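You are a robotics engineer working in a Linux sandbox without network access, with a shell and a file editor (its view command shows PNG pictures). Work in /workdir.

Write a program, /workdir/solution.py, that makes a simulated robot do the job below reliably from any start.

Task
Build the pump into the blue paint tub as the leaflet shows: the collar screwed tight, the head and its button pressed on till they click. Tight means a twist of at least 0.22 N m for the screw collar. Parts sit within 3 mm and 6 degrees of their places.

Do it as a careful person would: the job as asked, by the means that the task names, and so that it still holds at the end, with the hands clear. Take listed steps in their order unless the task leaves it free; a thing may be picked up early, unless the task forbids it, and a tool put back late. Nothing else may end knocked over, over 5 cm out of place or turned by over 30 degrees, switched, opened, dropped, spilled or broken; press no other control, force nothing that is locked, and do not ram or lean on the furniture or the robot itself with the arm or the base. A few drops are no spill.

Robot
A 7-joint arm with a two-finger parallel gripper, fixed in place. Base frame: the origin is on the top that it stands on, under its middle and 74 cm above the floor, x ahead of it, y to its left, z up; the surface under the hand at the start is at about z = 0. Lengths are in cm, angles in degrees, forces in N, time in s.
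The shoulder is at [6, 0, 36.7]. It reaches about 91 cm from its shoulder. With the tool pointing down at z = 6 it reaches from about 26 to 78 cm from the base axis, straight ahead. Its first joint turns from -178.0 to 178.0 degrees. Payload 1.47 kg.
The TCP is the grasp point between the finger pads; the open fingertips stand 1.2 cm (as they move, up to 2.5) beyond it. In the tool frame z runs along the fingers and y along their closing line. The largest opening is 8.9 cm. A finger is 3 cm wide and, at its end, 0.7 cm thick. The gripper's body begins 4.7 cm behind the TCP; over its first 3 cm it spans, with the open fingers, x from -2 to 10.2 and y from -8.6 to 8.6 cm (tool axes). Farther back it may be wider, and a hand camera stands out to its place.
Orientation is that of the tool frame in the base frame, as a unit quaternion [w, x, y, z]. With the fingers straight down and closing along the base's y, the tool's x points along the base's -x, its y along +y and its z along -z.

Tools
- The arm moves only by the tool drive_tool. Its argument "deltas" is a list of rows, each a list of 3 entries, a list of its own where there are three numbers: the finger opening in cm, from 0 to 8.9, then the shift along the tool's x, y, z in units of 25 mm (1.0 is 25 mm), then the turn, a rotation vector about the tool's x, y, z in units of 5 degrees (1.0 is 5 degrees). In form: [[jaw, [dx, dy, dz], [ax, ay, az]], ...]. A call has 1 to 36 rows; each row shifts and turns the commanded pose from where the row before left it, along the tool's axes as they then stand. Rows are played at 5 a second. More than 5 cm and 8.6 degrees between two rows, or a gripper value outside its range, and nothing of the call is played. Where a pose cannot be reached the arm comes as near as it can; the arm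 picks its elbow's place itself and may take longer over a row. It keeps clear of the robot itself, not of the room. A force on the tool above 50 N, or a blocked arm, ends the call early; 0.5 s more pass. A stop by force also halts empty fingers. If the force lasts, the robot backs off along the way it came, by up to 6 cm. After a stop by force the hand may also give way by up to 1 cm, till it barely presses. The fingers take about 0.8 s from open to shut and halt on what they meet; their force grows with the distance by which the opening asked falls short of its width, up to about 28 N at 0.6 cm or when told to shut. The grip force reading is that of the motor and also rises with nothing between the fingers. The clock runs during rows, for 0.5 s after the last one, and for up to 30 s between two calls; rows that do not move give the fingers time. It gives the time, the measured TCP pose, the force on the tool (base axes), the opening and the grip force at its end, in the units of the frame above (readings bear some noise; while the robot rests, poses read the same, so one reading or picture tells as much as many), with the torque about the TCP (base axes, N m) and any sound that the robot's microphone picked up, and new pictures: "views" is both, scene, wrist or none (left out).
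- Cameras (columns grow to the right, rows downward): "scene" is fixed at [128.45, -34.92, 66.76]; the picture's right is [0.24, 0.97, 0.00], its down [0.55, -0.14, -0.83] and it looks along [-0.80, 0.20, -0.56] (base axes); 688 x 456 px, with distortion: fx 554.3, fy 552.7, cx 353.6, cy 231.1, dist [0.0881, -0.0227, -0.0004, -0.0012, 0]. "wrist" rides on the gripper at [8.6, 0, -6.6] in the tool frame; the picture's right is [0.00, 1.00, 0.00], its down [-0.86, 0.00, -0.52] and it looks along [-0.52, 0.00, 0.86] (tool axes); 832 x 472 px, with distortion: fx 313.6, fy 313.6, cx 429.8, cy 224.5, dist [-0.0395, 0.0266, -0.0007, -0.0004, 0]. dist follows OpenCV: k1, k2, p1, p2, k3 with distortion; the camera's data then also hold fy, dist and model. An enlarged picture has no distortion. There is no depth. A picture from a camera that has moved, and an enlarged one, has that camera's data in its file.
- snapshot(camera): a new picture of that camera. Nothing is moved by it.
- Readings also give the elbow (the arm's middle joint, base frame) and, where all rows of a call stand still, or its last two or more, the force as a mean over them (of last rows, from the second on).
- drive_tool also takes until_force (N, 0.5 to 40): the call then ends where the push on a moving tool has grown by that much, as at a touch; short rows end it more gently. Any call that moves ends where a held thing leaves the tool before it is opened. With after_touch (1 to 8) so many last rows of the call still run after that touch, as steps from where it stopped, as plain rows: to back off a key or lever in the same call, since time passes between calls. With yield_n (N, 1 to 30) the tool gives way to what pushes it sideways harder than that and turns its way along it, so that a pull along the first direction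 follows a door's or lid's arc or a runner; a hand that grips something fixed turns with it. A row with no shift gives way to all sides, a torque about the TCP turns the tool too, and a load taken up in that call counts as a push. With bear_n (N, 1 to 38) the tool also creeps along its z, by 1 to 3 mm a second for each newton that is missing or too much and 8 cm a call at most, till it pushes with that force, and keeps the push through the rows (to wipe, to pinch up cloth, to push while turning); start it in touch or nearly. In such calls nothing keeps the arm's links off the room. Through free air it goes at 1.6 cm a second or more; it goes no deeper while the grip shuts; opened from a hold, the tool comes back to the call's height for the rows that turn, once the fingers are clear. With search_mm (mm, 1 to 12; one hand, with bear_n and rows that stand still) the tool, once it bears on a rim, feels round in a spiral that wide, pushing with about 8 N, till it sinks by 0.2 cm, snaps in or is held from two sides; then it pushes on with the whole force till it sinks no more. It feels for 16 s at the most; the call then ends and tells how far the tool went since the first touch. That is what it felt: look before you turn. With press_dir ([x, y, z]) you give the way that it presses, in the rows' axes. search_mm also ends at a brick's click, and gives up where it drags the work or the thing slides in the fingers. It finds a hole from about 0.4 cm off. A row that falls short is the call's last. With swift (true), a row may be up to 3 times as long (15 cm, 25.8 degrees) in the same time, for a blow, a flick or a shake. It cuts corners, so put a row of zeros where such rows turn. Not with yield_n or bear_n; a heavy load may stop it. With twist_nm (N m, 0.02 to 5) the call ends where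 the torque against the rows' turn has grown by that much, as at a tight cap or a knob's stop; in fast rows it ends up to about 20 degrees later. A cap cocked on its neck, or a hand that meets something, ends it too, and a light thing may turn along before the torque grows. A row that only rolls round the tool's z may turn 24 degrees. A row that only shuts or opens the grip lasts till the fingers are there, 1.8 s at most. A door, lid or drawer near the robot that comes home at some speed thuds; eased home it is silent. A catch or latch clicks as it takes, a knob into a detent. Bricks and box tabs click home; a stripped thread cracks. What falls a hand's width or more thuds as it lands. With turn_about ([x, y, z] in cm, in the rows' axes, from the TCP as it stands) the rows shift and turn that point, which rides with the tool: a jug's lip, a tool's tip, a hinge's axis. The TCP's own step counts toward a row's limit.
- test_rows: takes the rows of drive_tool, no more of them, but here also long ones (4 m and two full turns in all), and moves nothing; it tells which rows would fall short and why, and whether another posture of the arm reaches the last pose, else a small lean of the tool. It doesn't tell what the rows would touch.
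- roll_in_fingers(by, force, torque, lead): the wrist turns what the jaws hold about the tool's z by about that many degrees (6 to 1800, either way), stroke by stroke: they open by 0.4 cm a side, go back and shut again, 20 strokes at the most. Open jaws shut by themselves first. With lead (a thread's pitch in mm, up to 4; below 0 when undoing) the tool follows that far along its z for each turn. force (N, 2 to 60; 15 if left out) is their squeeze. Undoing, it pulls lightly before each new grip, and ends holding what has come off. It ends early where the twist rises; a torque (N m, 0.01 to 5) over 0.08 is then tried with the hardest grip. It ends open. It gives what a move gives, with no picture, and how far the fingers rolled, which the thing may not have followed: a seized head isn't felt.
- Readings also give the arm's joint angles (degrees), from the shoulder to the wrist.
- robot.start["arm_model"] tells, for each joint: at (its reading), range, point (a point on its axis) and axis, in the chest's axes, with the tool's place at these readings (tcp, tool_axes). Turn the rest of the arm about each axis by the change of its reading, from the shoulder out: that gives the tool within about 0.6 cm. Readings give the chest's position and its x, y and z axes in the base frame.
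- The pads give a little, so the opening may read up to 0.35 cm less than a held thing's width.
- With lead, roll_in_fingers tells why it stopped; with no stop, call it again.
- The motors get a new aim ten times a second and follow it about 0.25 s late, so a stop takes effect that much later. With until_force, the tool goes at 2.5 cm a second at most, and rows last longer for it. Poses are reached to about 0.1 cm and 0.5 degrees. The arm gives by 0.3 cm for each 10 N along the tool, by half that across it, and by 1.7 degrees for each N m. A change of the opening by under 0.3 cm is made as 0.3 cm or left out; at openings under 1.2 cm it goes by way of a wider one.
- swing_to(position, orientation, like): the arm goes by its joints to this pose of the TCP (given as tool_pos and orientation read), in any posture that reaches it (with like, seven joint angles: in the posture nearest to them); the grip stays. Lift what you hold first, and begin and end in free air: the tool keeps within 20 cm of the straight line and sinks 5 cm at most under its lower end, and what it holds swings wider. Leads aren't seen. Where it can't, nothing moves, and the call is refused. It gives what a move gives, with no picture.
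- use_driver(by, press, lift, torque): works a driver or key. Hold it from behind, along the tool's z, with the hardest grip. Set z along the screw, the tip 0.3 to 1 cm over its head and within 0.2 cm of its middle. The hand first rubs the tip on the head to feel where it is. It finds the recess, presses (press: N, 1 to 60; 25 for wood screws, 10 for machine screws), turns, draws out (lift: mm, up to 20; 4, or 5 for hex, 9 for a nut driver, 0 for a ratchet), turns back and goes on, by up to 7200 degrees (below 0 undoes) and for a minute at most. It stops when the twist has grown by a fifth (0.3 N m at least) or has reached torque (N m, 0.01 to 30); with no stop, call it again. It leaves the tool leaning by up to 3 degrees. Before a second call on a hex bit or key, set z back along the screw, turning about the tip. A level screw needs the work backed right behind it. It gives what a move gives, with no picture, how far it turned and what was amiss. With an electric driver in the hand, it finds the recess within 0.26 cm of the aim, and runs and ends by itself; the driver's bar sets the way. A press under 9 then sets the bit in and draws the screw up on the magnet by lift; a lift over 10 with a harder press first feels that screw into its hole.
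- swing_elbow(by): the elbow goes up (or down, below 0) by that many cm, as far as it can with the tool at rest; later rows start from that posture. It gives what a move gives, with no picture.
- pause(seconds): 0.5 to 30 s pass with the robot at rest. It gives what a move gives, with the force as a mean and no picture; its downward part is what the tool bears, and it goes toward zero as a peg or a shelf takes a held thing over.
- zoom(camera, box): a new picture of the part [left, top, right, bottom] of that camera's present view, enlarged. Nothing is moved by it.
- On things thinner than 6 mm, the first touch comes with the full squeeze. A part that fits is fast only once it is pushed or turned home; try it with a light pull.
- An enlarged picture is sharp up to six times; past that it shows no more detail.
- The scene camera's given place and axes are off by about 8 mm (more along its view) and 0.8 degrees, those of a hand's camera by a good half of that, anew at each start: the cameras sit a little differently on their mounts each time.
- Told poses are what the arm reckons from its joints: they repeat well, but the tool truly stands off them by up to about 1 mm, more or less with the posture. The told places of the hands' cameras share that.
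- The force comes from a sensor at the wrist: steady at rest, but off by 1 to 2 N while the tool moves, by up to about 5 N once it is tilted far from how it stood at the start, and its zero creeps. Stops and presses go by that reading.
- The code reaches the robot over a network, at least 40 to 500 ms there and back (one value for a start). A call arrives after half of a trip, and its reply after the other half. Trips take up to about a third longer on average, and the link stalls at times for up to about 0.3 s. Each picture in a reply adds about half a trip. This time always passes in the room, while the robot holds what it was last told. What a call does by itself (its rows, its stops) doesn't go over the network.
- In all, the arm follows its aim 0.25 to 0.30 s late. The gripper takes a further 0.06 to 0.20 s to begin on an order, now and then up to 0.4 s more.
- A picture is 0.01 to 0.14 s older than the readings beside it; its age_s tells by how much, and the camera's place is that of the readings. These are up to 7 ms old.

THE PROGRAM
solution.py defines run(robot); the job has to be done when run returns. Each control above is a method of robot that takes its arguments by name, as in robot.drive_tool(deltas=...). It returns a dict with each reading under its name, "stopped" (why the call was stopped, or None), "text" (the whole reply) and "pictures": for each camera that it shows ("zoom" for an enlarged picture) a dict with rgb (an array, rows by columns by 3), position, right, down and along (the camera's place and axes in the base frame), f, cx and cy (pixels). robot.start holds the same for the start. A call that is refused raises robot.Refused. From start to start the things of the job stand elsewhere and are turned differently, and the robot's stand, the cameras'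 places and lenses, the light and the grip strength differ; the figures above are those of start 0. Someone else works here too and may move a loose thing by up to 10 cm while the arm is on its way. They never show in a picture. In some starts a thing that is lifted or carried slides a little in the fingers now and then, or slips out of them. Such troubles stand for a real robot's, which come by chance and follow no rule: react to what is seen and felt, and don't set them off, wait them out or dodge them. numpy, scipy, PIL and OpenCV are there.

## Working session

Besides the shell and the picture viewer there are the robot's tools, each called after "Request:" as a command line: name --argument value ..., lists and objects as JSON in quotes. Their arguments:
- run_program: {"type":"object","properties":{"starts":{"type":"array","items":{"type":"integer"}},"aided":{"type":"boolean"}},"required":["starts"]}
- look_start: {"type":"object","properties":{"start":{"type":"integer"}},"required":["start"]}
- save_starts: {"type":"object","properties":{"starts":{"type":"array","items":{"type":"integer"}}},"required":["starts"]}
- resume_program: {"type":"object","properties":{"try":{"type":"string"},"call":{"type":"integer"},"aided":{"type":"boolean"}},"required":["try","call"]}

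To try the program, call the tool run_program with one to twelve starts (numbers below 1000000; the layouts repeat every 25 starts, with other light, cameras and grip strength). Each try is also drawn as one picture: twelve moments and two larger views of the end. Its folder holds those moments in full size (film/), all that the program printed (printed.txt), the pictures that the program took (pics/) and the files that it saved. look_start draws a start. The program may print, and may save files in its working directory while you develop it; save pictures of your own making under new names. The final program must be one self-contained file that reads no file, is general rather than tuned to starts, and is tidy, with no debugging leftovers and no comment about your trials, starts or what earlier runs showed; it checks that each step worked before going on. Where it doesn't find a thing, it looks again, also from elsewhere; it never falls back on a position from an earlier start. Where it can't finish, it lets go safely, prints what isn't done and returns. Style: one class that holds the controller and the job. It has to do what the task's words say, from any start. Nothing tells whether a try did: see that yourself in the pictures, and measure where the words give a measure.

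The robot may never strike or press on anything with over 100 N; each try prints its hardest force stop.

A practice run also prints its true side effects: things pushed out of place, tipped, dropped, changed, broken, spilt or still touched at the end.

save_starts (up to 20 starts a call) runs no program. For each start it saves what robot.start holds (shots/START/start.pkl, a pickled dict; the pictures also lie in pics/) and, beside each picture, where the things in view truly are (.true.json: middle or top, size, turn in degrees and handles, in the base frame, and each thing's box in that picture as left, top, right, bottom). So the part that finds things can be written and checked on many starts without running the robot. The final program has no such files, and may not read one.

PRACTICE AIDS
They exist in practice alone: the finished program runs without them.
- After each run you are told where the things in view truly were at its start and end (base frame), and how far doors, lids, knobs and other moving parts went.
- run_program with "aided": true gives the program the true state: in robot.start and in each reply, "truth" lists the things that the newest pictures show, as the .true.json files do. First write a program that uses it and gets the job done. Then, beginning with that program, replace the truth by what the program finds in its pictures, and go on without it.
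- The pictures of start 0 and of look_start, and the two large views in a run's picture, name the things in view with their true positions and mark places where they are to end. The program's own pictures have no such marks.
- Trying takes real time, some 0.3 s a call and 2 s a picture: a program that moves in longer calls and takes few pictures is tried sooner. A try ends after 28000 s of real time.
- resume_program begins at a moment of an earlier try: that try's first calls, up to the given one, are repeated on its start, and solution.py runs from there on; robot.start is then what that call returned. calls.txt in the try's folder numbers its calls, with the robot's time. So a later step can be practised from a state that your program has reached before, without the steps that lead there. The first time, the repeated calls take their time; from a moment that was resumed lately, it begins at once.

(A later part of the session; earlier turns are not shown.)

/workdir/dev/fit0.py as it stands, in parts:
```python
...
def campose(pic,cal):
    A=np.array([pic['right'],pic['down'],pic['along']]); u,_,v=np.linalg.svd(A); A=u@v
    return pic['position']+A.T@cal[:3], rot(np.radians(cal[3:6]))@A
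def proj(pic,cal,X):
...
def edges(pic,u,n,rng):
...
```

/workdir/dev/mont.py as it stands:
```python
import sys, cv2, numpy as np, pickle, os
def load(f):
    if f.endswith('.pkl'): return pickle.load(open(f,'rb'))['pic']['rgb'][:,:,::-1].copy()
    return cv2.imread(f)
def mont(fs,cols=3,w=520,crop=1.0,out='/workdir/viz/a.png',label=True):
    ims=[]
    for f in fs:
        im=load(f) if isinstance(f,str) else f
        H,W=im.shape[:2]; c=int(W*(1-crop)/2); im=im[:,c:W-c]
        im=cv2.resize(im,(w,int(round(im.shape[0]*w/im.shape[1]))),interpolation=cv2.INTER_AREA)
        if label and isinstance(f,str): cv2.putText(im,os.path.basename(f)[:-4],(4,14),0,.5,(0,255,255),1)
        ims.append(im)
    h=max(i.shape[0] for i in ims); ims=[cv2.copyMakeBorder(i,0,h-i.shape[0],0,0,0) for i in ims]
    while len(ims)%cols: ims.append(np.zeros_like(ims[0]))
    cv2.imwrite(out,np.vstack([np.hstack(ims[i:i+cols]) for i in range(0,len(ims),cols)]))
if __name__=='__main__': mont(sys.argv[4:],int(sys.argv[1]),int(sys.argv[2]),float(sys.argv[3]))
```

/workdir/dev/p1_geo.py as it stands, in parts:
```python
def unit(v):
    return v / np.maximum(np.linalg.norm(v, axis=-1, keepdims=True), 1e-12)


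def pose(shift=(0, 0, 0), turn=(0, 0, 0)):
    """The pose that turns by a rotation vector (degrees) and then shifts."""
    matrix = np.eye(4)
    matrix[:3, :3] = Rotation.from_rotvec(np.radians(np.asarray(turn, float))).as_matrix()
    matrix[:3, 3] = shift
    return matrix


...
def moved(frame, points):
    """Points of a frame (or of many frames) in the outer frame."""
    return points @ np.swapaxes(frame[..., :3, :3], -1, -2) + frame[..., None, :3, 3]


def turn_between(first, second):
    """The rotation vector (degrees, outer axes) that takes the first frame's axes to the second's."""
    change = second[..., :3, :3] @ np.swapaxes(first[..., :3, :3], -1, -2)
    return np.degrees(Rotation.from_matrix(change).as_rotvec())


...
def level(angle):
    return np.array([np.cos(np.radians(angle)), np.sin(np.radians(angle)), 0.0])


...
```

Request:
run_program --starts '[10,11,12,13,14,15,16,17,18,19]' --aided true

```text
start 10: the program ran to its end; ended at 47 s after 35 calls; force stops 0; side effects: none; picture: runs/009_start10/film.png
truly, at the start (base frame, cm): blue paint tub middle [54.3, -12.0, 7.5], turned -45.0 degrees; pump barrel middle [26.8, -9.9, 1.8], turned 142.0 degrees; valve ball middle [29.3, 5.8, 0.7], turned -9.0 degrees; pump spring middle [76.1, -17.6, 2.0], turned -104.0 degrees; pump piston middle [40.0, -17.4, 4.3], turned -93.0 degrees; guide bush middle [71.1, -29.8, 1.0], turned 74.0 degrees; lock sleeve middle [50.7, -36.0, 1.3], turned -136.0 degrees; screw collar middle [40.9, -6.9, 1.5], turned -45.0 degrees; pump head middle [69.6, -21.7, 5.6], turned 47.0 degrees; blue button middle [17.9, -9.1, 0.9], turned -76.0 degrees; well rack middle [34.6, 2.1, 2.4], turned -45.0 degrees; leaflet middle [60.5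, 9.2, 13.3], turned -45.0 degrees
truly, at the end (base frame, cm): blue paint tub middle [54.3, -12.0, 7.5], turned -45.0 degrees; pump barrel middle [26.8, -9.9, 1.8], turned 142.0 degrees; valve ball middle [29.3, 5.8, 0.7], turned -9.0 degrees; pump spring middle [76.1, -17.6, 2.0], turned -104.0 degrees; pump piston middle [40.0, -17.4, 4.3], turned -93.0 degrees; guide bush middle [71.1, -29.8, 1.0], turned 74.0 degrees; lock sleeve middle [50.7, -36.0, 1.3], turned -136.0 degrees; screw collar middle [40.9, -6.9, 1.5], turned -45.0 degrees; pump head middle [69.6, -21.7, 5.6], turned 47.0 degrees; blue button middle [17.9, -9.1, 0.9], turned -76.0 degrees; leaflet middle [60.5, 9.2, 13.3], turned -45.0 degrees; peg rack middle [61.8, -25.4, 2.7], turned -43.0 degrees; well rack middle [34.6, 2.1, 2.4], turned -45.0 degrees

start 11: the program ran to its end; ended at 47 s after 35 calls; force stops 0; side effects: none; picture: runs/009_start11/film.png
truly, at the start (base frame, cm): blue paint tub middle [62.2, -8.8, 7.5], turned 44.0 degrees; pump barrel middle [28.0, 6.3, 1.5], turned -27.0 degrees; valve ball middle [47.0, 27.7, 0.7], turned 27.0 degrees; pump spring middle [56.8, -23.6, 2.0], turned -52.0 degrees; pump piston middle [32.4, -13.6, 4.3], turned -92.0 degrees; guide bush middle [72.7, -40.2, 1.0], turned -64.0 degrees; lock sleeve middle [47.5, -9.9, 1.3], turned -15.0 degrees; screw collar middle [45.5, 1.5, 1.5], turned 54.0 degrees; pump head middle [76.3, -25.2, 5.6], turned 34.0 degrees; blue button middle [42.1, 21.7, 0.9], turned -35.0 degrees; well rack middle [38.2, 5.7, 2.4], turned -45.0 degrees
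truly, at the end (base frame, cm): blue paint tub middle [62.2, -8.8, 7.5], turned 44.0 degrees; pump barrel middle [28.0, 6.3, 1.5], turned -27.0 degrees; valve ball middle [47.0, 27.7, 0.7], turned 27.0 degrees; pump spring middle [56.8, -23.6, 2.0], turned -52.0 degrees; pump piston middle [32.4, -13.6, 4.3], turned -92.0 degrees; guide bush middle [72.7, -40.2, 1.0], turned -64.0 degrees; lock sleeve middle [47.5, -9.9, 1.3], turned -15.0 degrees; screw collar middle [45.5, 1.5, 1.5], turned 54.0 degrees; pump head middle [76.3, -25.2, 5.6], turned 34.0 degrees; blue button middle [42.1, 21.7, 0.9], turned -35.0 degrees; leaflet middle [70.1, 10.9, 13.3], turned -45.0 degrees; peg rack middle [67.8, -27.0, 2.7], turned -56.0 degrees; well rack middle [38.2, 5.7, 2.4], turned -45.0 degrees

start 12: the program ran to its end; ended at 48 s after 35 calls; force stops 0; side effects: none; picture: runs/009_start12/film.png
truly, at the start (base frame, cm): blue paint tub middle [57.8, -6.6, 7.5], turned 137.0 degrees; pump barrel middle [36.4, -8.9, 1.5], turned -21.0 degrees; valve ball middle [27.0, 4.5, 0.7], turned 54.0 degrees; pump spring middle [40.5, -34.3, 2.0], turned -152.0 degrees; pump piston middle [46.1, 0.5, 4.3], turned -133.0 degrees; guide bush middle [78.9, -28.0, 1.0], turned 165.0 degrees; lock sleeve middle [82.4, -21.4, 1.3], turned -22.0 degrees; screw collar middle [45.2, -16.4, 1.5], turned -127.0 degrees; pump head middle [73.4, -15.7, 5.6], turned 49.0 degrees; blue button middle [24.3, -4.9, 0.9], turned 30.0 degrees; well rack middle [38.2, 5.7, 2.4], turned -45.0 degrees
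truly, at the end (base frame, cm): blue paint tub middle [57.8, -6.6, 7.5], turned 137.0 degrees; pump barrel middle [36.4, -8.9, 1.5], turned -21.0 degrees; valve ball middle [27.0, 4.5, 0.7], turned 54.0 degrees; pump spring middle [40.5, -34.3, 2.0], turned -152.0 degrees; pump piston middle [46.1, 0.5, 4.3], turned -133.0 degrees; guide bush middle [78.9, -28.0, 1.0], turned 165.0 degrees; lock sleeve middle [82.4, -21.4, 1.3], turned -22.0 degrees; screw collar middle [45.2, -16.4, 1.5], turned -127.0 degrees; pump head middle [73.4, -15.7, 5.6], turned 49.0 degrees; blue button middle [24.3, -4.9, 0.9], turned 30.0 degrees; leaflet middle [78.4, 2.6, 13.3], turned -45.0 degrees; peg rack middle [65.8, -19.7, 2.7], turned -41.0 degrees; well rack middle [38.2, 5.7, 2.4], turned -45.0 degrees

start 13: the program ran to its end; ended at 49 s after 35 calls; force stops 0; side effects: none; picture: runs/009_start13/film.png
truly, at the start (base frame, cm): blue paint tub middle [44.8, 18.5, 7.5], turned -7.0 degrees; pump barrel middle [57.5, 24.3, 1.5], turned -178.0 degrees; valve ball middle [57.9, 8.0, 0.7], turned 94.0 degrees; pump spring middle [49.9, -1.5, 2.0], turned 83.0 degrees; pump piston middle [31.1, 19.2, 5.1], turned 98.0 degrees; guide bush middle [53.0, -9.9, 1.0], turned 10.0 degrees; lock sleeve middle [75.2, -0.3, 1.3], turned -23.0 degrees; screw collar middle [26.7, 26.8, 1.5], turned 152.0 degrees; pump head middle [72.5, 25.9, 5.6], turned 85.0 degrees; blue button middle [17.8, 11.9, 0.9], turned 73.0 degrees; leaflet middle [48.0, 42.7, 13.3], turned 0.0 degrees; well rack middle [28.8, 10.0, 2.4], turned 1.0 degrees
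truly, at the end (base frame, cm): blue paint tub middle [44.8, 18.5, 7.5], turned -7.0 degrees; pump barrel middle [57.5, 24.3, 1.5], turned -178.0 degrees; valve ball middle [57.9, 8.0, 0.7], turned 94.0 degrees; pump spring middle [49.9, -1.5, 2.0], turned 83.0 degrees; pump piston middle [31.1, 19.2, 5.1], turned 98.0 degrees; guide bush middle [53.0, -9.9, 1.0], turned 10.0 degrees; lock sleeve middle [75.2, -0.3, 1.3], turned -23.0 degrees; screw collar middle [26.7, 26.8, 1.5], turned 152.0 degrees; pump head middle [72.5, 25.9, 5.6], turned 85.0 degrees; blue button middle [17.8, 11.9, 0.9], turned 73.0 degrees; leaflet middle [48.0, 42.7, 13.3], turned 0.0 degrees; well rack middle [28.8, 10.0, 2.4], turned 1.0 degrees; peg rack middle [68.6, 18.3, 2.7], turned -5.0 degrees

start 14: the program ran to its end; ended at 42 s after 35 calls; force stops 0; side effects: none; picture: runs/009_start14/film.png
truly, at the start (base frame, cm): blue paint tub middle [37.8, 16.4, 7.5], turned 61.0 degrees; pump barrel middle [55.0, 25.1, 1.5], turned -149.0 degrees; valve ball middle [30.3, 30.3, 0.7], turned 177.0 degrees; pump spring middle [73.3, 17.5, 2.0], turned 169.0 degrees; pump piston middle [50.4, 11.3, 4.3], turned 90.0 degrees; guide bush middle [44.7, 32.9, 1.0], turned 26.0 degrees; lock sleeve middle [43.3, 2.7, 1.3], turned -13.0 degrees; screw collar middle [13.1, 31.8, 1.5], turned -58.0 degrees; pump head middle [69.6, 26.7, 5.6], turned 85.0 degrees; blue button middle [38.8, 30.6, 0.9], turned 18.0 degrees; leaflet middle [43.0, 47.7, 13.3], turned 0.0 degrees; well rack middle [23.0, 21.0, 2.4], turned 0.0 degrees
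truly, at the end (base frame, cm): blue paint tub middle [37.8, 16.4, 7.5], turned 61.0 degrees; pump barrel middle [55.0, 25.1, 1.5], turned -149.0 degrees; valve ball middle [30.3, 30.3, 0.7], turned 177.0 degrees; pump spring middle [73.3, 17.5, 2.0], turned 169.0 degrees; pump piston middle [50.4, 11.3, 4.3], turned 90.0 degrees; guide bush middle [44.7, 32.9, 1.0], turned 26.0 degrees; lock sleeve middle [43.3, 2.7, 1.3], turned -13.0 degrees; screw collar middle [13.1, 31.8, 1.5], turned -58.0 degrees; pump head middle [69.6, 26.7, 5.6], turned 85.0 degrees; blue button middle [38.8, 30.6, 0.9], turned 18.0 degrees; well rack middle [23.0, 21.0, 2.4], turned 0.0 degrees; leaflet middle [43.0, 47.7, 13.3], turned 0.0 degrees; peg rack middle [65.8, 19.0, 2.7], turned -5.0 degrees

start 15: the program ran to its end; ended at 38 s after 35 calls; force stops 0; side effects: none; picture: runs/009_start15/film.png
truly, at the start (base frame, cm): blue paint tub middle [50.3, -15.6, 7.5], turned -52.0 degrees; pump barrel middle [34.6, -7.0, 1.7], turned -134.0 degrees; valve ball middle [40.9, 2.7, 1.5], turned -168.0 degrees; pump spring middle [41.2, -5.0, 2.0], turned 54.0 degrees; pump piston middle [26.3, 9.0, 4.3], turned -161.0 degrees; guide bush middle [62.0, -10.3, 1.0], turned -165.0 degrees; lock sleeve middle [67.4, -33.6, 1.3], turned -45.0 degrees; screw collar middle [50.2, 4.1, 1.5], turned 31.0 degrees; pump head middle [74.4, -20.8, 5.6], turned 48.0 degrees; blue button middle [34.3, 13.4, 0.9], turned -43.0 degrees; well rack middle [37.6, 4.3, 2.4], turned -48.0 degrees; leaflet middle [72.3, 6.6, 13.3], turned -49.0 degrees
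truly, at the end (base frame, cm): blue paint tub middle [50.3, -15.6, 7.5], turned -52.0 degrees; pump barrel middle [34.6, -7.0, 1.7], turned -134.0 degrees; valve ball middle [40.9, 2.7, 1.5], turned -168.0 degrees; pump spring middle [41.2, -5.0, 2.0], turned 54.0 degrees; pump piston middle [26.3, 9.0, 4.3], turned -161.0 degrees; guide bush middle [62.0, -10.3, 1.0], turned -165.0 degrees; lock sleeve middle [67.4, -33.6, 1.3], turned -45.0 degrees; screw collar middle [50.2, 4.1, 1.5], turned 31.0 degrees; pump head middle [74.4, -20.8, 5.6], turned 48.0 degrees; blue button middle [34.3, 13.4, 0.9], turned -43.0 degrees; peg rack middle [66.7, -24.6, 2.7], turned -42.0 degrees; leaflet middle [72.3, 6.6, 13.3], turned -49.0 degrees; well rack middle [37.6, 4.3, 2.4], turned -48.0 degrees

start 16: the program ran to its end; ended at 38 s after 35 calls; force stops 0; side effects: none; picture: runs/009_start16/film.png
truly, at the start (base frame, cm): blue paint tub middle [48.0, 30.9, 7.5], turned -152.0 degrees; pump barrel middle [2.0, 34.1, 1.5], turned -67.0 degrees; valve ball middle [34.7, 14.1, 0.7], turned -78.0 degrees; pump spring middle [50.3, 10.3, 2.0], turned 99.0 degrees; pump piston middle [21.8, 22.5, 5.1], turned 135.0 degrees; guide bush middle [73.6, 22.4, 1.0], turned 93.0 degrees; lock sleeve middle [65.9, 11.5, 1.3], turned -179.0 degrees; screw collar middle [42.6, 12.4, 1.5], turned -96.0 degrees; pump head middle [66.2, 34.0, 5.6], turned 90.0 degrees; blue button middle [7.2, 27.7, 0.9], turned 45.0 degrees; peg rack middle [63.0, 26.0, 2.7], turned 0.0 degrees; well rack middle [24.7, 26.1, 2.4], turned 3.0 degrees
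truly, at the end (base frame, cm): blue paint tub middle [48.0, 30.9, 7.5], turned -152.0 degrees; pump barrel middle [2.0, 34.1, 1.5], turned -67.0 degrees; valve ball middle [34.7, 14.1, 0.7], turned -78.0 degrees; pump spring middle [50.3, 10.3, 2.0], turned 99.0 degrees; pump piston middle [21.8, 22.5, 5.1], turned 135.0 degrees; guide bush middle [73.6, 22.4, 1.0], turned 93.0 degrees; lock sleeve middle [65.9, 11.5, 1.3], turned -179.0 degrees; screw collar middle [42.6, 12.4, 1.5], turned -96.0 degrees; pump head middle [66.2, 34.0, 5.6], turned 90.0 degrees; blue button middle [7.2, 27.7, 0.9], turned 45.0 degrees; leaflet middle [42.7, 52.5, 13.3], turned 0.0 degrees; peg rack middle [63.0, 26.0, 2.7], turned 0.0 degrees; well rack middle [24.7, 26.1, 2.4], turned 3.0 degrees

start 17: the program ran to its end; ended at 36 s after 33 calls; force stops 0; side effects: none; picture: runs/009_start17/film.png
truly, at the start (base frame, cm): blue paint tub middle [44.8, 8.4, 7.5], turned -89.0 degrees; pump barrel middle [23.5, 11.1, 1.5], turned -93.0 degrees; valve ball middle [38.8, 37.0, 0.7], turned 2.0 degrees; pump spring middle [53.8, 29.5, 2.0], turned 174.0 degrees; pump piston middle [24.5, 23.3, 5.1], turned 78.0 degrees; guide bush middle [45.7, 28.6, 1.0], turned 106.0 degrees; lock sleeve middle [41.9, 21.4, 1.3], turned -24.0 degrees; screw collar middle [13.9, 41.2, 1.5], turned 133.0 degrees; pump head middle [71.2, 34.4, 5.6], turned 102.0 degrees; blue button middle [32.0, 26.1, 0.9], turned -157.0 degrees; leaflet middle [51.8, 51.6, 13.3], turned 3.0 degrees; well rack middle [23.4, 27.8, 2.4], turned 3.0 degrees
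truly, at the end (base frame, cm): blue paint tub middle [44.8, 8.4, 7.5], turned -89.0 degrees; pump barrel middle [23.5, 11.1, 1.5], turned -93.0 degrees; valve ball middle [38.8, 37.0, 0.7], turned 2.0 degrees; pump spring middle [53.8, 29.5, 2.0], turned 174.0 degrees; pump piston middle [24.5, 23.3, 5.1], turned 78.0 degrees; guide bush middle [45.7, 28.6, 1.0], turned 106.0 degrees; lock sleeve middle [41.9, 21.4, 1.3], turned -24.0 degrees; screw collar middle [13.9, 41.2, 1.5], turned 133.0 degrees; pump head middle [71.2, 34.4, 5.6], turned 102.0 degrees; blue button middle [32.0, 26.1, 0.9], turned -157.0 degrees; well rack middle [23.4, 27.8, 2.4], turned 3.0 degrees; peg rack middle [69.8, 25.9, 2.7], turned 12.0 degrees
it found no way there; nothing moved

start 18: the program ran to its end; ended at 38 s after 35 calls; force stops 0; side effects: none; picture: runs/009_start18/film.png
truly, at the start (base frame, cm): blue paint tub middle [41.8, 29.7, 7.5], turned -5.0 degrees; pump barrel middle [30.9, 42.9, 1.5], turned 62.0 degrees; pump spring middle [55.0, 20.6, 2.0], turned -86.0 degrees; pump piston middle [13.3, 51.2, 4.3], turned 79.0 degrees; guide bush middle [55.4, 32.5, 1.0], turned -163.0 degrees; lock sleeve middle [78.3, 14.5, 1.3], turned 145.0 degrees; screw collar middle [43.6, 7.6, 1.5], turned 159.0 degrees; pump head middle [67.3, 41.3, 5.6], turned 111.0 degrees; blue button middle [37.2, 17.7, 0.9], turned -54.0 degrees; peg rack middle [67.1, 32.7, 2.7], turned 21.0 degrees; leaflet middle [43.0, 57.7, 13.3], turned 0.0 degrees; well rack middle [23.0, 31.0, 2.4], turned 0.0 degrees
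truly, at the end (base frame, cm): blue paint tub middle [41.8, 29.7, 7.5], turned -5.0 degrees; pump barrel middle [30.9, 42.9, 1.5], turned 62.0 degrees; pump spring middle [55.0, 20.6, 2.0], turned -86.0 degrees; pump piston middle [13.3, 51.2, 4.3], turned 79.0 degrees; guide bush middle [55.4, 32.5, 1.0], turned -163.0 degrees; lock sleeve middle [78.3, 14.5, 1.3], turned 145.0 degrees; screw collar middle [43.6, 7.6, 1.5], turned 159.0 degrees; pump head middle [67.3, 41.3, 5.6], turned 111.0 degrees; blue button middle [37.2, 17.7, 0.9], turned -54.0 degrees; leaflet middle [43.0, 57.7, 13.3], turned 0.0 degrees; well rack middle [23.0, 31.0, 2.4], turned 0.0 degrees; peg rack middle [67.1, 32.7, 2.7], turned 21.0 degrees

start 19: the program ran to its end; ended at 43 s after 35 calls; force stops 0; side effects: none; picture: runs/009_start19/film.png
truly, at the start (base frame, cm): blue paint tub middle [44.1, 20.7, 7.5], turned 148.0 degrees; pump barrel middle [43.3, -3.1, 1.5], turned -177.0 degrees; valve ball middle [19.7, 28.7, 0.7], turned -36.0 degrees; pump spring middle [73.5, 38.9, 2.0], turned -143.0 degrees; pump piston middle [59.5, 23.2, 4.3], turned 91.0 degrees; guide bush middle [75.4, 16.4, 1.0], turned 10.0 degrees; lock sleeve middle [58.5, 18.9, 1.3], turned -26.0 degrees; screw collar middle [17.4, 16.0, 1.5], turned 140.0 degrees; pump head middle [70.3, 24.4, 5.6], turned 90.0 degrees; blue button middle [9.2, 27.0, 0.9], turned -61.0 degrees; leaflet middle [48.0, 42.7, 13.3], turned 0.0 degrees; well rack middle [28.0, 16.0, 2.4], turned 0.0 degrees
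truly, at the end (base frame, cm): blue paint tub middle [44.1, 20.7, 7.5], turned 148.0 degrees; pump barrel middle [43.3, -3.1, 1.5], turned -177.0 degrees; valve ball middle [19.7, 28.7, 0.7], turned -36.0 degrees; pump spring middle [73.5, 38.9, 2.0], turned -143.0 degrees; pump piston middle [59.5, 23.2, 4.3], turned 91.0 degrees; guide bush middle [75.4, 16.4, 1.0], turned 10.0 degrees; lock sleeve middle [58.5, 18.9, 1.3], turned -26.0 degrees; screw collar middle [17.4, 16.0, 1.5], turned 140.0 degrees; pump head middle [70.3, 24.4, 5.6], turned 90.0 degrees; blue button middle [9.2, 27.0, 0.9], turned -61.0 degrees; leaflet middle [48.0, 42.7, 13.3], turned 0.0 degrees; well rack middle [28.0, 16.0, 2.4], turned 0.0 degrees; peg rack middle [67.0, 16.5, 2.7], turned 0.0 degrees
truly, parts that move: lamp charger power switch turns from -20 (shut) to 20 (open) degrees: -20 at the start, -20 to -20 on the way, -20 at the end
```

```bash
cd /workdir/dev; cat > sv.py <<'E'
import glob, pickle
def SV(s): return pickle.load(open(glob.glob(f'/workdir/runs/00[89]_start{s}/survey.pkl')[0],'rb'))
E
python3 - <<'E'
from mont import *
from sv import SV
d=SV(19)
mont([v['pic']['rgb'][:,:,::-1].copy() for v in d['views']],3,560)
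E
```

```text
(no output)
```

View /workdir/viz/a.png

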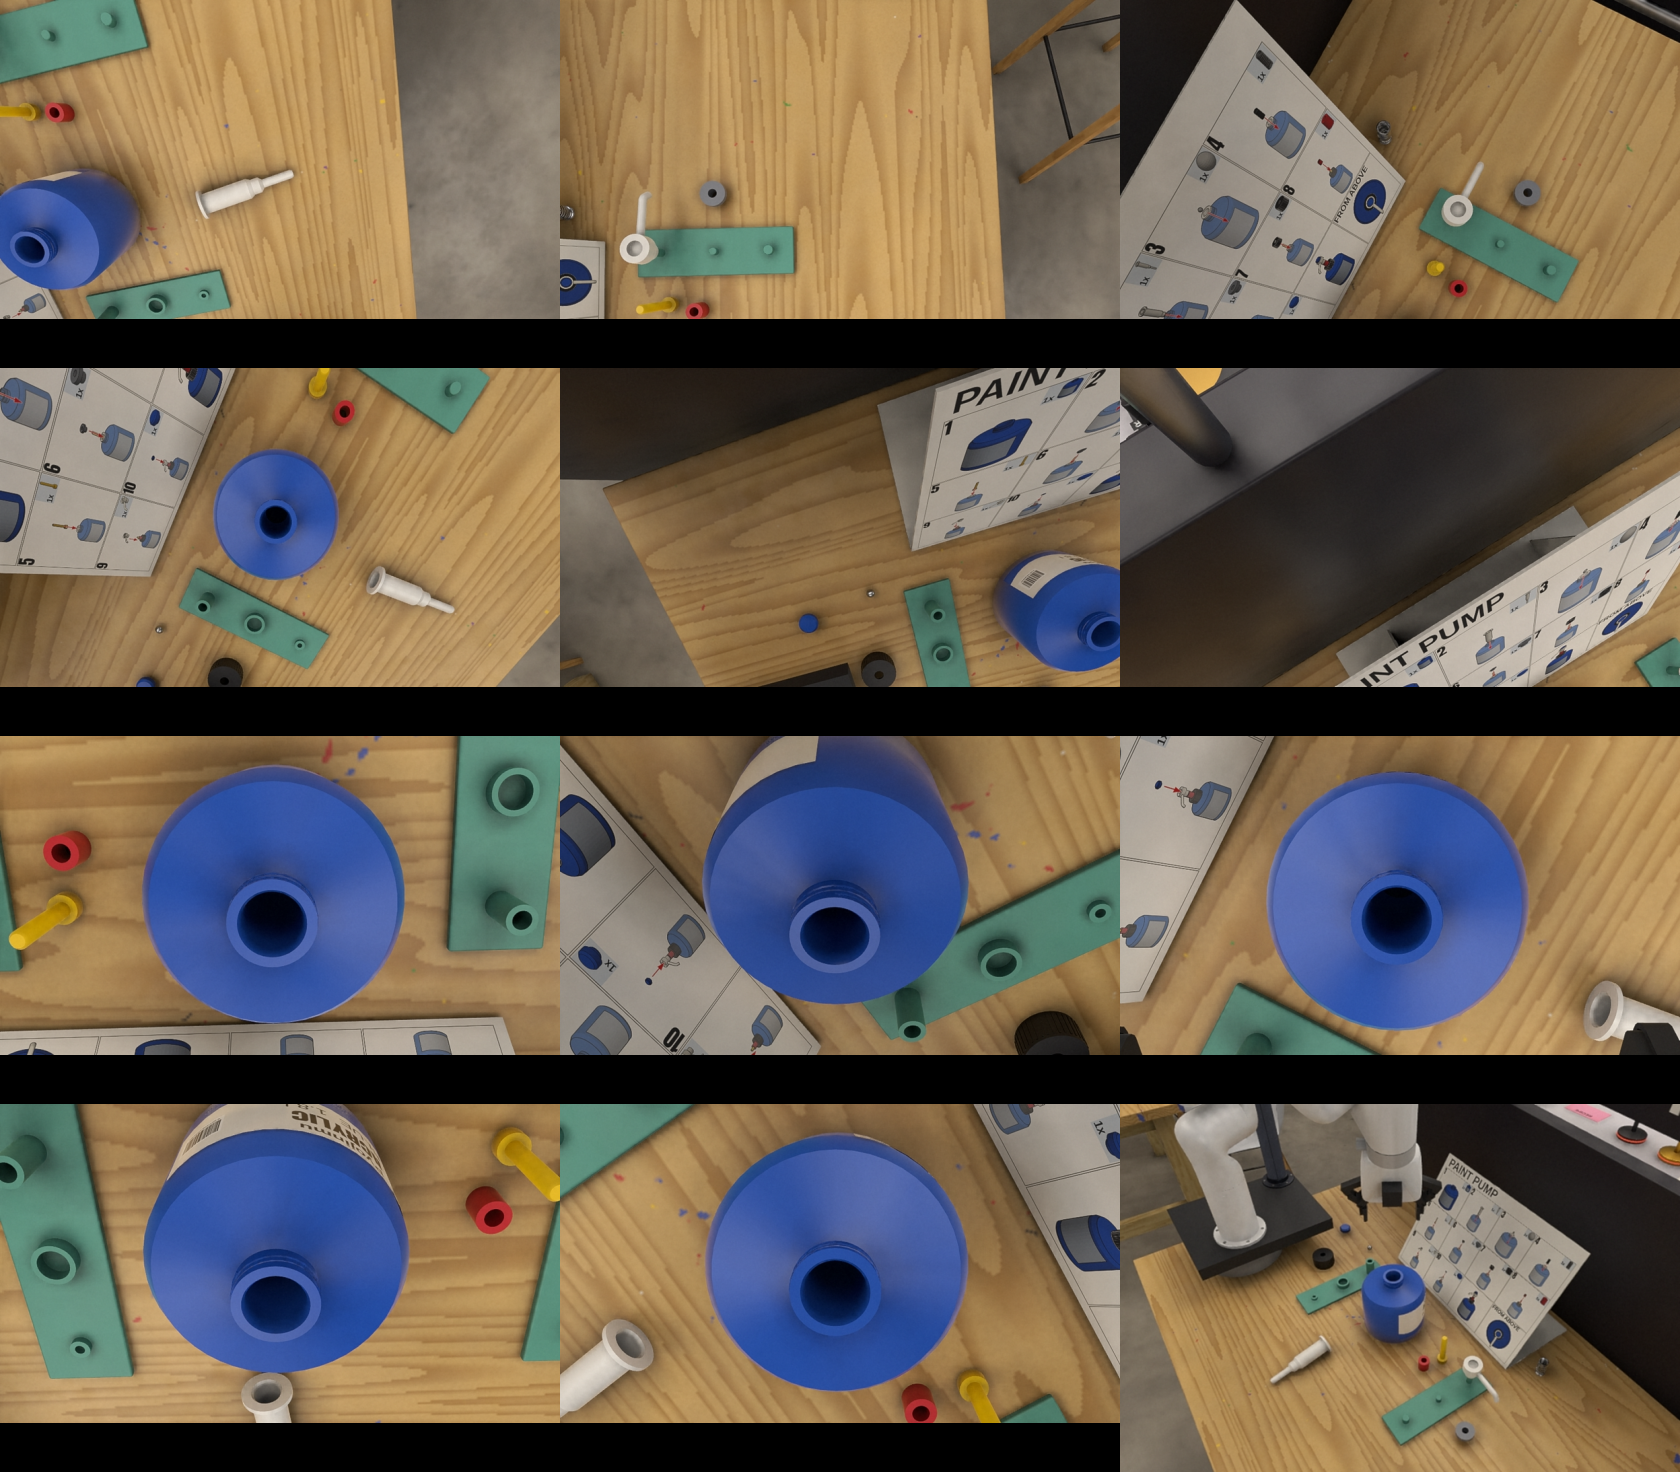

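```bash
cd /workdir/dev; cat > p2_shapes.py <<'E'


def lathe(profile, frame=None, smooth=()):
    """A solid of revolution from its (radius, height) outline; smooth lists corners that show no edge."""
    profile = np.array(profile, float)
    size = np.round((profile.max(0) + [1, 2]) / GRAIN).astype(int)
    inside = np.zeros(size[::-1], np.uint8)
    cv2.fillPoly(inside, [np.round((profile + [0, 1]) / GRAIN * 16).astype(np.int32)], 1, shift=4)
    depth = cv2.distanceTransform(1 - inside, cv2.DIST_L2, 5) - cv2.distanceTransform(inside, cv2.DIST_L2, 5)
    return dict(profile=profile, smooth=smooth, depth=depth * GRAIN, frame=pose() if frame is None else frame)


def rod(radius, length, frame):
    return lathe([(0, 0), (radius, 0), (radius, length), (0, length)], frame)


def prism(section, half):
    """A convex (y, z) outline, counterclockwise, drawn out from x = -half to half."""
    section = np.array(section, float)
    side = unit(np.roll(section, -1, 0) - section)
    return dict(section=section, half=half, normals=side[:, ::-1] * [1, -1], frame=pose())


def slab(half, y_from, y_to, z_from, z_to):
    return prism([(y_from, z_from), (y_to, z_from), (y_to, z_to), (y_from, z_to)], half)


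def tube(outer, inner, length, y):
    return lathe([(0, 0), (outer, 0), (outer, length), (inner, length), (inner, 0.1), (0, 0.1)], pose((0, y, PLATE)))


GRAIN = 0.025
PLATE = 0.8
SHAPES = {
    "tub": [lathe([(0, 0), (7, 0), (7, 11.2), (6.4, 12.3), (2.15, 13.2), (2.15, 15), (1.65, 15), (1.65, 2), (0, 2)],
                  smooth=(1, 4, 7))],
    "barrel": [lathe([(0, 0), (0.48, 0), (0.6, 0.25), (0.6, 4.45), (1.1, 4.95), (1.1, 6.05), (1.45, 6.65),
                      (1.45, 13.48), (2.1, 13.48), (2.1, 13.9), (1.2, 13.9), (1.2, 6.7), (0, 6.7)], smooth=(2, 11))],
    "ball": [lathe([(0.65 * np.sin(a), 0.65 - 0.65 * np.cos(a)) for a in np.linspace(0, np.pi, 13)])],
    "spring": [lathe([(0.82, 0), (1.02, 0), (1.02, 3.92), (0.82, 3.92), (0.82, 0)], smooth=(0, 4))],
    "piston": [lathe([(0, 0), (0.95, 0), (1.1, 0.15), (1.1, 1.45), (0.6, 1.45), (0.6, 8.35), (0.45, 8.53), (0, 8.53)],
                     smooth=(1, 4, 5))],
    "bush": [lathe([(0.65, 0), (0.97, 0), (1.14, 0.25), (1.14, 1.2), (1.85, 1.2), (1.85, 2), (0.65, 2), (0.65, 0)],
                   smooth=(2, 7))],
    "collar": [lathe([(2.25, 0), (2.7, 0), (2.7, 3), (0.74, 3), (0.74, 2.7), (2.25, 2.7), (2.25, 0)],
                     smooth=(4, 5, 6))],
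    "sleeve": [lathe([(0.67, 0), (1.2, 0), (1.2, 2.6), (0.67, 2.6), (0.67, 0)], smooth=(4,))],
    "head": [lathe([(0, 1.4), (0.65, 1.4), (0.65, 0), (1.2, 0), (1.2, 1.8), (1.9, 1.8), (1.9, 3.6), (1.02, 3.6),
                    (1.02, 2.9), (0, 2.9)], smooth=(1,)),
             rod(0.5, 5.2, pose((1.8, 0, 2.65), (0, 91, 0))), rod(0.48, 1.5, pose((7.0, 0, 2.5), (0, 145, 0)))],
    "button": [lathe([(0, 0), (0.95, 0), (0.95, 0.7), (1.5, 0.7), (1.5, 1.41), (1.2, 1.7), (0, 1.7)])],
    "well rack": [slab(3.5, -11.5, 11.5, 0, PLATE), tube(1.15, 0.7, 4.0, 8), tube(1.7, 1.25, 1.2, 0),
                  tube(0.9, 0.4, 0.7, -8)],
    "peg rack": [slab(3.5, -11.5, 11.5, 0, PLATE), rod(0.55, 4.5, pose((0, 8, PLATE))),
                 rod(0.55, 1.2, pose((0, 0, PLATE))), rod(0.75, 1.2, pose((0, -8, PLATE)))],
    "leaflet": [prism([(-9.65, 0.3), (-9.15, 0), (5.9, 26.2), (5.4, 26.5)], 21), slab(18, -9, 9.65, 0, 0.3)],
    "stand": [slab(14, -15, 15, 7, 10)],
}
E
cat > p5_see.py <<'E'

    # Shapes

    @staticmethod
    def distance(shape, points):
        """The distance of points (in the shape's frame) from the shape; below 0 inside it."""
        least = np.inf
        for piece in shape:
            local = (points - piece["frame"][:3, 3]) @ piece["frame"][:3, :3]
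            if "profile" in piece:
                rows, columns = piece["depth"].shape
                radius, height = np.hypot(local[..., 0], local[..., 1]), local[..., 2]
                column = np.minimum(radius / GRAIN + 0.5, columns - 1).astype(int)
                row = np.clip((height + 1) / GRAIN + 0.5, 0, rows - 1).astype(int)
                widest, top = piece["profile"].max(0)
                boxed = np.hypot(np.maximum(radius - widest, 0), np.maximum(abs(height - top / 2) - top / 2, 0))
                gap = np.where(boxed > 0, np.maximum(boxed, piece["depth"][row, column]), piece["depth"][row, column])
            else:
                across = (local[..., 1:] @ piece["normals"].T - (piece["section"] * piece["normals"]).sum(1)).max(-1)
                along = abs(local[..., 0]) - piece["half"]
                gap = np.where((across > 0) & (along > 0), np.hypot(across, along), np.maximum(across, along))
            least = np.minimum(least, gap)
        return least

    @staticmethod
    def placed(shape, frame):
        return [dict(piece, frame=frame @ piece["frame"]) for piece in shape]

    @staticmethod
    def skin(piece, count=24):
        """Rings of points round a piece, one ring for each corner of its outline (prisms: one ring in all)."""
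        if "profile" in piece:
            angle = np.linspace(0, 2 * np.pi, count, endpoint=False)
            radius, height = piece["profile"].T[:, :, None]
            rings = np.stack([radius * np.cos(angle), radius * np.sin(angle), height + 0 * angle], -1)
        else:
            rings = np.array([[(x, y, z) for y, z in piece["section"]] for x in (-piece["half"], piece["half"])])
        return moved(piece["frame"], rings)

    def middle(self, shape):
        """The centre and the radius of a ball round the shape."""
        points = np.vstack([self.skin(piece, 8).reshape(-1, 3) for piece in shape])
        centre = (points.min(0) + points.max(0)) / 2
        return centre, np.linalg.norm(points - centre, axis=1).max()

    def outline(self, shape, eye, screens=()):
        """Points on the edges of a placed shape that an eye sees past the screens, and the edges' directions."""
        points, ways = [], []

        def line(frame, start, end, gap):
            count = int(np.clip(np.linalg.norm(end - start) / gap, 2, 40))
            points.append(moved(frame, start + np.outer((np.arange(count) + 0.5) / count, end - start)))
            ways.append(np.tile(frame[:3, :3] @ unit(end - start), (count, 1)))

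        def circle(frame, radius, height):
            angle = np.linspace(0, 2 * np.pi, int(np.clip(30 * radius, 24, 90)), endpoint=False)
            points.append(moved(frame, level_ring(angle) * radius + UP * height))
            ways.append(level_ring(angle + np.pi / 2) @ frame[:3, :3].T)

        def level_ring(angle):
            return np.stack([np.cos(angle), np.sin(angle), 0 * angle], -1)

        for piece in shape:
            frame = piece["frame"]
            if "section" in piece:
                left, right = self.skin(dict(piece, frame=pose()))
                for k in range(len(left)):
                    for start, end in ((left[k], right[k]), (left[k], left[k - 1]), (right[k], right[k - 1])):
                        if np.linalg.norm(end - start) > 1:
                            line(frame, start, end, 0.6)
            elif piece["profile"] is SHAPES["ball"][0]["profile"]:
                centre = moved(frame, 0.65 * UP)[0]
                circle(self.pointing(centre, eye - centre), 0.65, 0.02)
            else:
                x, y, z = (eye - frame[:3, 3]) @ frame[:3, :3]
                profile = piece["profile"]
                for k, (radius, height) in enumerate(profile):
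                    if radius > 0 and k not in piece["smooth"]:
                        circle(frame, radius, height)
                    out, rise = profile[min(k + 1, len(profile) - 1)] - profile[k]
                    grazing = (rise * radius + out * (z - height)) / (rise * np.hypot(x, y) + 1e-9)
                    if rise > 0.2 and abs(grazing) < 1:
                        for way in level_ring(np.arctan2(y, x) + np.array([1, -1]) * np.arccos(grazing)):
                            line(frame, way * radius + UP * height, way * (radius + out) + UP * (height + rise), 0.2)
        points, ways = np.vstack(points), np.vstack(ways)
        rays = unit(eye - points)[:, None]
        near = points[:, None] + rays * np.r_[0.08:1:0.08, 1:4:0.2, 4:16:0.6][:, None]
        seen = self.distance(shape, near).min(1) > -0.03
        if len(screens):
            far = points[:, None] + (eye - points)[:, None] * np.linspace(0, 0.93, 90)[1:, None] ** 2
            seen &= self.distance(screens, far).min(1) > -0.03
        return points[seen], ways[seen]

    @staticmethod
    def pointing(origin, axis):
        """A frame with its z along the axis and its x level."""
        axis = unit(axis)
        side = unit(np.cross(UP, axis)) if abs(axis[2]) < 0.99999 else np.array([1.0, 0, 0])
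        frame = pose(origin)
        frame[:3, :3] = np.stack([side, np.cross(axis, side), axis], 1)
        return frame

    # Pictures

    def view_of(self, camera, picture):
        left, _, right = np.linalg.svd(np.array([picture["right"], picture["down"], picture["along"]]).T)
        told = pose(picture["position"])
        told[:3, :3] = left @ right
        smooth = cv2.GaussianBlur(np.asarray(picture["rgb"], np.float32), (0, 0), 0.9)
        return dict(camera=camera, told=told, f=picture["f"], centre=np.array([picture["cx"], picture["cy"]]),
                    rgb=smooth, tone=np.sqrt(smooth + 8) * 24, fingers=[])

    def lens(self, view):
        return view["told"] @ self.mounts[view["camera"]]

    def project(self, view, points):
        lens = self.lens(view)
        local = (points - lens[:3, 3]) @ lens[:3, :3]
        return local[..., :2] / np.maximum(local[..., 2:], 0.5) * view["f"] + view["centre"]

    def cast(self, view, pixels, height):
        """Where the rays through pixels meet the level plane at a height."""
        lens = self.lens(view)
        flat = (np.asarray(pixels, float) - view["centre"]) / view["f"]
        rays = flat @ lens[:3, :2].T + lens[:3, 2]
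        return lens[:3, 3] + rays * (height - lens[2, 3]) / np.minimum(rays[..., 2:], -1e-3)

    def scale(self, view, point):
        """Pixels to the cm at a point."""
        lens = self.lens(view)
        return view["f"] / max((point - lens[:3, 3]) @ lens[:3, 2], 0.5)

    @staticmethod
    def sample(image, pixels):
        pixels = np.asarray(pixels, np.float32)
        return cv2.remap(image, pixels[..., 0], pixels[..., 1], cv2.INTER_LINEAR, borderMode=cv2.BORDER_REPLICATE)

    @staticmethod
    def within(view, pixels, border=3):
        return np.all((pixels > border) & (pixels < np.array(view["rgb"].shape[1::-1]) - 1 - border), -1)

    def silhouette(self, view, shape, size=None, origin=(0, 0)):
        """The pixels that a placed shape covers."""
        mask = np.zeros(size or view["rgb"].shape[:2], np.uint8)
        lens = self.lens(view)
        for piece in shape:
            rings = self.skin(piece)
            for pair in zip(rings, rings[1:]):
                points = np.vstack(pair)
                depth = (points - lens[:3, 3]) @ lens[:3, 2] - 1
                ahead, behind = points[depth > 0], points[depth <= 0]
                if len(ahead) and len(behind):
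                    share = depth[depth > 0, None] / (depth[depth > 0, None] - depth[depth <= 0])
                    cuts = ahead[:, None] + (behind - ahead[:, None]) * share[..., None]
                    ahead = np.vstack([ahead, cuts.reshape(-1, 3)])
                if len(ahead):
                    corners = np.round((self.project(view, ahead) - origin) * 8).astype(np.int32)
                    cv2.fillConvexPoly(mask, cv2.convexHull(corners), 1, shift=3)
        return mask > 0

    def edge_points(self, view, shape, screens):
        """The shape's edge points in a picture: in space, in pixels, and their normals in pixels."""
        points, ways = self.outline(shape, self.lens(view)[:3, 3], list(screens) + view["fingers"])
        pixels = self.project(view, points)
        along = unit(self.project(view, points + 0.01 * ways) - pixels)
        keep = self.within(view, pixels)
        return points[keep], pixels[keep], along[keep, ::-1] * [1, -1]

    def nearest_edges(self, view, pixels, normals, reach):
        """How far along each normal the picture has an edge, and how plain that edge is (0 to 1)."""
        steps = np.arange(-reach - 1.5, reach + 1.51, 0.5)
        line = pixels[:, None] + normals[:, None] * steps[:, None]
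        side = normals[:, None, ::-1] * [1.5, -1.5]
        tones = sum(self.sample(view["tone"], line + k * side) for k in (-1, 0, 1)) / 3
        slope, steps = np.linalg.norm(tones[:, 2:] - tones[:, :-2], axis=2), steps[2:-2]
        before, here, after = slope[:, :-2], slope[:, 1:-1], slope[:, 2:]
        merit = np.sqrt(here) * ((here >= before) & (here >= after)) * np.exp(-0.6 * (steps / reach) ** 2)
        best = np.arange(len(pixels)), merit.argmax(1)
        bend = np.minimum(before[best] - 2 * here[best] + after[best], -1e-6)
        offset = steps[best[1]] + np.clip(0.25 * (before[best] - after[best]) / bend, -0.5, 0.5)
        return offset, np.clip((here[best] - 2.5) / 5, 0, 1) * (merit[best] > 0)

    def best_shift(self, view, pixels, normals, reach):
        """The shift (pixels) that lays the edge points best on the picture's edges."""
        step = max(1.0, reach / 14)
        tone = cv2.GaussianBlur(view["tone"], (0, 0), 0.6 * step)
        slopes = [cv2.Sobel(tone, cv2.CV_32F, *order) * step / 8 for order in ((1, 0), (0, 1))]
        span = np.arange(-np.ceil(reach / step), np.ceil(reach / step) + 1) * step
        shifts = np.array([s for s in itertools.product(span, span) if np.hypot(*s) <= reach + step])
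        thin = slice(None, None, len(pixels) // 200 + 1)
        spots = pixels[thin, None] + shifts
        across = sum(self.sample(slope, spots) * normals[thin, k, None, None] for k, slope in enumerate(slopes))
        return shifts[np.tanh(np.linalg.norm(across, axis=2) / 14).mean(0).argmax()]

    def fit(self, shape, frame, views, play, slack=0.5, screens=(), axes=np.eye(3), mount_play=None):
        """Lays a shape on the edges in the views, from a guess at its pose.

        play tells how far the guess may be off in its three shifts and three turns (along axes), and slack how far
        off it may look in a picture. With mount_play the camera's mount is corrected too. Returns the pose and the
        share of the shape's edges that the pictures show there.
        """
        own_centre = self.middle(shape)[0]
        weight = 1 / np.r_[play, np.zeros(6) if mount_play is None else mount_play].clip(1e-5) ** 2
        total, support = np.zeros(12), 0.0
        for reach in ([None] if slack else []) + [0.25, 0.15, 0.08, 0.05, 0.04]:
            centre = moved(frame, own_centre)[0]
            rows, misses, trusts, hits = [], [], [], []
            for view in views:
                points, pixels, normals = self.edge_points(view, self.placed(shape, frame), screens)
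                if len(points) < 8:
                    continue
                lens, scale = self.lens(view), self.scale(view, centre)
                if reach is None:
                    offset, trust = normals @ self.best_shift(view, pixels, normals, slack * scale), np.ones(len(points))
                else:
                    offset, trust = self.nearest_edges(view, pixels, normals, max(2.0, reach * scale))
                    hits.append(trust * (abs(offset) < max(1.0, 0.03 * scale)))
                local = (points - lens[:3, 3]) @ lens[:3, :3]
                pull = np.c_[normals, -(normals * local[:, :2]).sum(1) / local[:, 2]] * view["f"] / local[:, 2:] / scale
                push = pull @ lens[:3, :3].T
                rows.append(np.c_[push @ axes, np.radians(np.cross(points - centre, push)) @ axes,
                                  -pull, -np.radians(np.cross(local, pull))])
                misses.append(offset / scale)
                trusts.append(trust)
            if not rows:
                return frame, 0.0
            rows, misses, trusts = np.vstack(rows), np.concatenate(misses), np.concatenate(trusts)
            step = np.zeros(12)
            for round_ in range(5):
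                width = (reach or 1) * (1 if round_ == 0 else 0.35)
                trust = trusts / (1 + ((misses - rows @ step) / width) ** 2) / (0.04 + (reach or 0.3) / 2) ** 2
                step = np.linalg.solve((rows.T * trust) @ rows + np.diag(weight), rows.T @ (trust * misses) - weight * total)
            total += step
            frame = pose(centre + axes @ step[:3], axes @ step[3:6]) @ pose(-centre) @ frame
            if mount_play is not None:
                self.mounts[views[0]["camera"]] = self.mounts[views[0]["camera"]] @ pose(step[6:9], step[9:])
            support = float(np.concatenate(hits).mean()) if hits else 0.0
        return frame, support
E
cat > build.py <<'E'
import glob
src=''.join(open(f).read() for f in sorted(glob.glob('/workdir/dev/p[0-9]*_*.py')))
open('/workdir/dev/pump.py','w').write(src)
E
cat > p3_class.py <<'E'


class PumpBuilder:
    def __init__(self, robot):
        self.mounts = {"wrist": pose(), "scene": pose()}
E
cat > t1.py <<'E'
exec(open('/workdir/dev/build.py').read())
from pump import *
from sv import SV
from mont import mont
import time,pickle
np.set_printoptions(precision=2,suppress=True,linewidth=160)
M={}
for s in range(20):
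    d=SV(s); b=PumpBuilder(None); t=d['truth']['blue paint tub']['centre']
    vs=[b.view_of('wrist',v['pic']) for v in d['views'] if v['kind']=='tub']
    t0=time.time()
    F,sup=b.fit(SHAPES['tub'],pose((t[0]+.5,t[1],0)),vs,[2,2,.15,0,0,0],2.0,mount_play=[.5]*3+[.5]*3)
    F,sup2=b.fit(SHAPES['tub'],F,vs,[2,2,.15,0,0,0],0,mount_play=[.5]*3+[.5]*3)
    m=b.mounts['wrist']; M[s]=(m,F)
    each=[b.fit(SHAPES['tub'],F,[v],[1,1,1,0,0,0],0)[0][:3,3]-F[:3,3] for v in vs]
    print(s,F[:3,3]-[t[0],t[1],0],round(sup,2),round(sup2,2),m[:3,3],turn_between(np.eye(4),m),'per view mm',np.std(each,0)*10,round(time.time()-t0,1))
pickle.dump(M,open('mounts.pkl','wb'))
E
python3 t1.py
```

```text
0 [ 0.11  0.03 -0.01] 0.86 0.86 [-0.37  0.33  0.28] [0.03 0.03 0.9 ] per view mm [0.15 0.07 0.09] 0.3
1 [ 0.19  0.01 -0.03] 0.86 0.86 [ 0.78 -0.19  0.14] [-0.22  0.58  0.09] per view mm [0.09 0.05 0.05] 0.3
2 [-0.03 -0.01 -0.07] 0.84 0.83 [-0.12 -0.2   1.  ] [0.29 0.25 0.02] per view mm [0.07 0.11 0.15] 0.3
3 [ 0.07  0.15 -0.02] 0.83 0.84 [-0.2  -0.17 -0.2 ] [-0.14  0.06  0.44] per view mm [0.05 0.09 0.19] 0.3
4 [-0.05 -0.07  0.01] 0.88 0.88 [-0.39 -0.15 -0.98] [0.02 0.25 0.13] per view mm [0.12 0.05 0.06] 0.3
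5 [-0.09 -0.07  0.05] 0.83 0.83 [ 0.1  -0.18 -0.2 ] [-0.14 -0.18  0.56] per view mm [0.05 0.11 0.21] 0.3
6 [-0.06 -0.05  0.01] 0.85 0.85 [-0.15  0.21 -0.71] [-0.05  1.06 -0.51] per view mm [0.02 0.03 0.17] 0.3
7 [ 0.07 -0.01 -0.04] 0.87 0.87 [-0.62  0.05  0.06] [ 0.03  0.49 -0.62] per view mm [0.05 0.07 0.15] 0.2
8 [-0.    0.03  0.06] 0.83 0.83 [-0.15  0.35 -0.38] [ 0.11 -0.47 -0.27] per view mm [0.1  0.07 0.07] 0.3
9 [-0.05 -0.08 -0.04] 0.82 0.82 [-0.35  0.3   0.8 ] [-0.16  0.09  0.2 ] per view mm [0.1  0.12 0.16] 0.3
10 [0.12 0.09 0.13] 0.78 0.78 [ 0.68 -0.2   0.49] [-0.22 -0.25  1.34] per view mm [0.17 0.06 0.31] 0.3
11 [ 0.1  -0.1   0.13] 0.84 0.85 [ 0.01 -0.21 -0.39] [-0.09 -0.43  0.24] per view mm [0.09 0.09 0.11] 0.3
12 [ 0.14 -0.01 -0.08] 0.87 0.87 [-0.17  0.66  0.27] [-0.22  0.16  0.18] per view mm [0.07 0.07 0.05] 0.3
13 [-0.04  0.13  0.03] 0.83 0.82 [-0.03  0.25  0.41] [-0.38  0.12 -0.36] per view mm [0.04 0.15 0.16] 0.3
14 [ 0.09  0.   -0.01] 0.88 0.88 [-0.2   0.06  0.63] [-0.26  0.08  0.76] per view mm [0.05 0.08 0.17] 0.3
15 [ 0.07 -0.13  0.01] 0.87 0.87 [ 0.21 -0.12  0.64] [ 0.55 -0.06  0.11] per view mm [0.08 0.07 0.16] 0.3
16 [-0.06 -0.14  0.1 ] 0.81 0.82 [-0.04 -0.26 -0.3 ] [-0.69 -0.04  1.02] per view mm [0.15 0.13 0.1 ] 0.3
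17 [0.01 0.02 0.19] 0.82 0.82 [ 0.37 -0.04 -0.17] [-0.66 -0.24  0.2 ] per view mm [0.05 0.07 0.12] 0.2
18 [0.09 0.09 0.06] 0.85 0.84 [ 0.3   0.1  -0.24] [-0.03 -0.14  0.24] per view mm [0.06 0.03 0.17] 0.3
19 [ 0.03 -0.11 -0.02] 0.87 0.87 [ 0.49 -0.95 -0.02] [-0.5  -0.33  0.35] per view mm [0.15 0.04 0.21] 0.3
```

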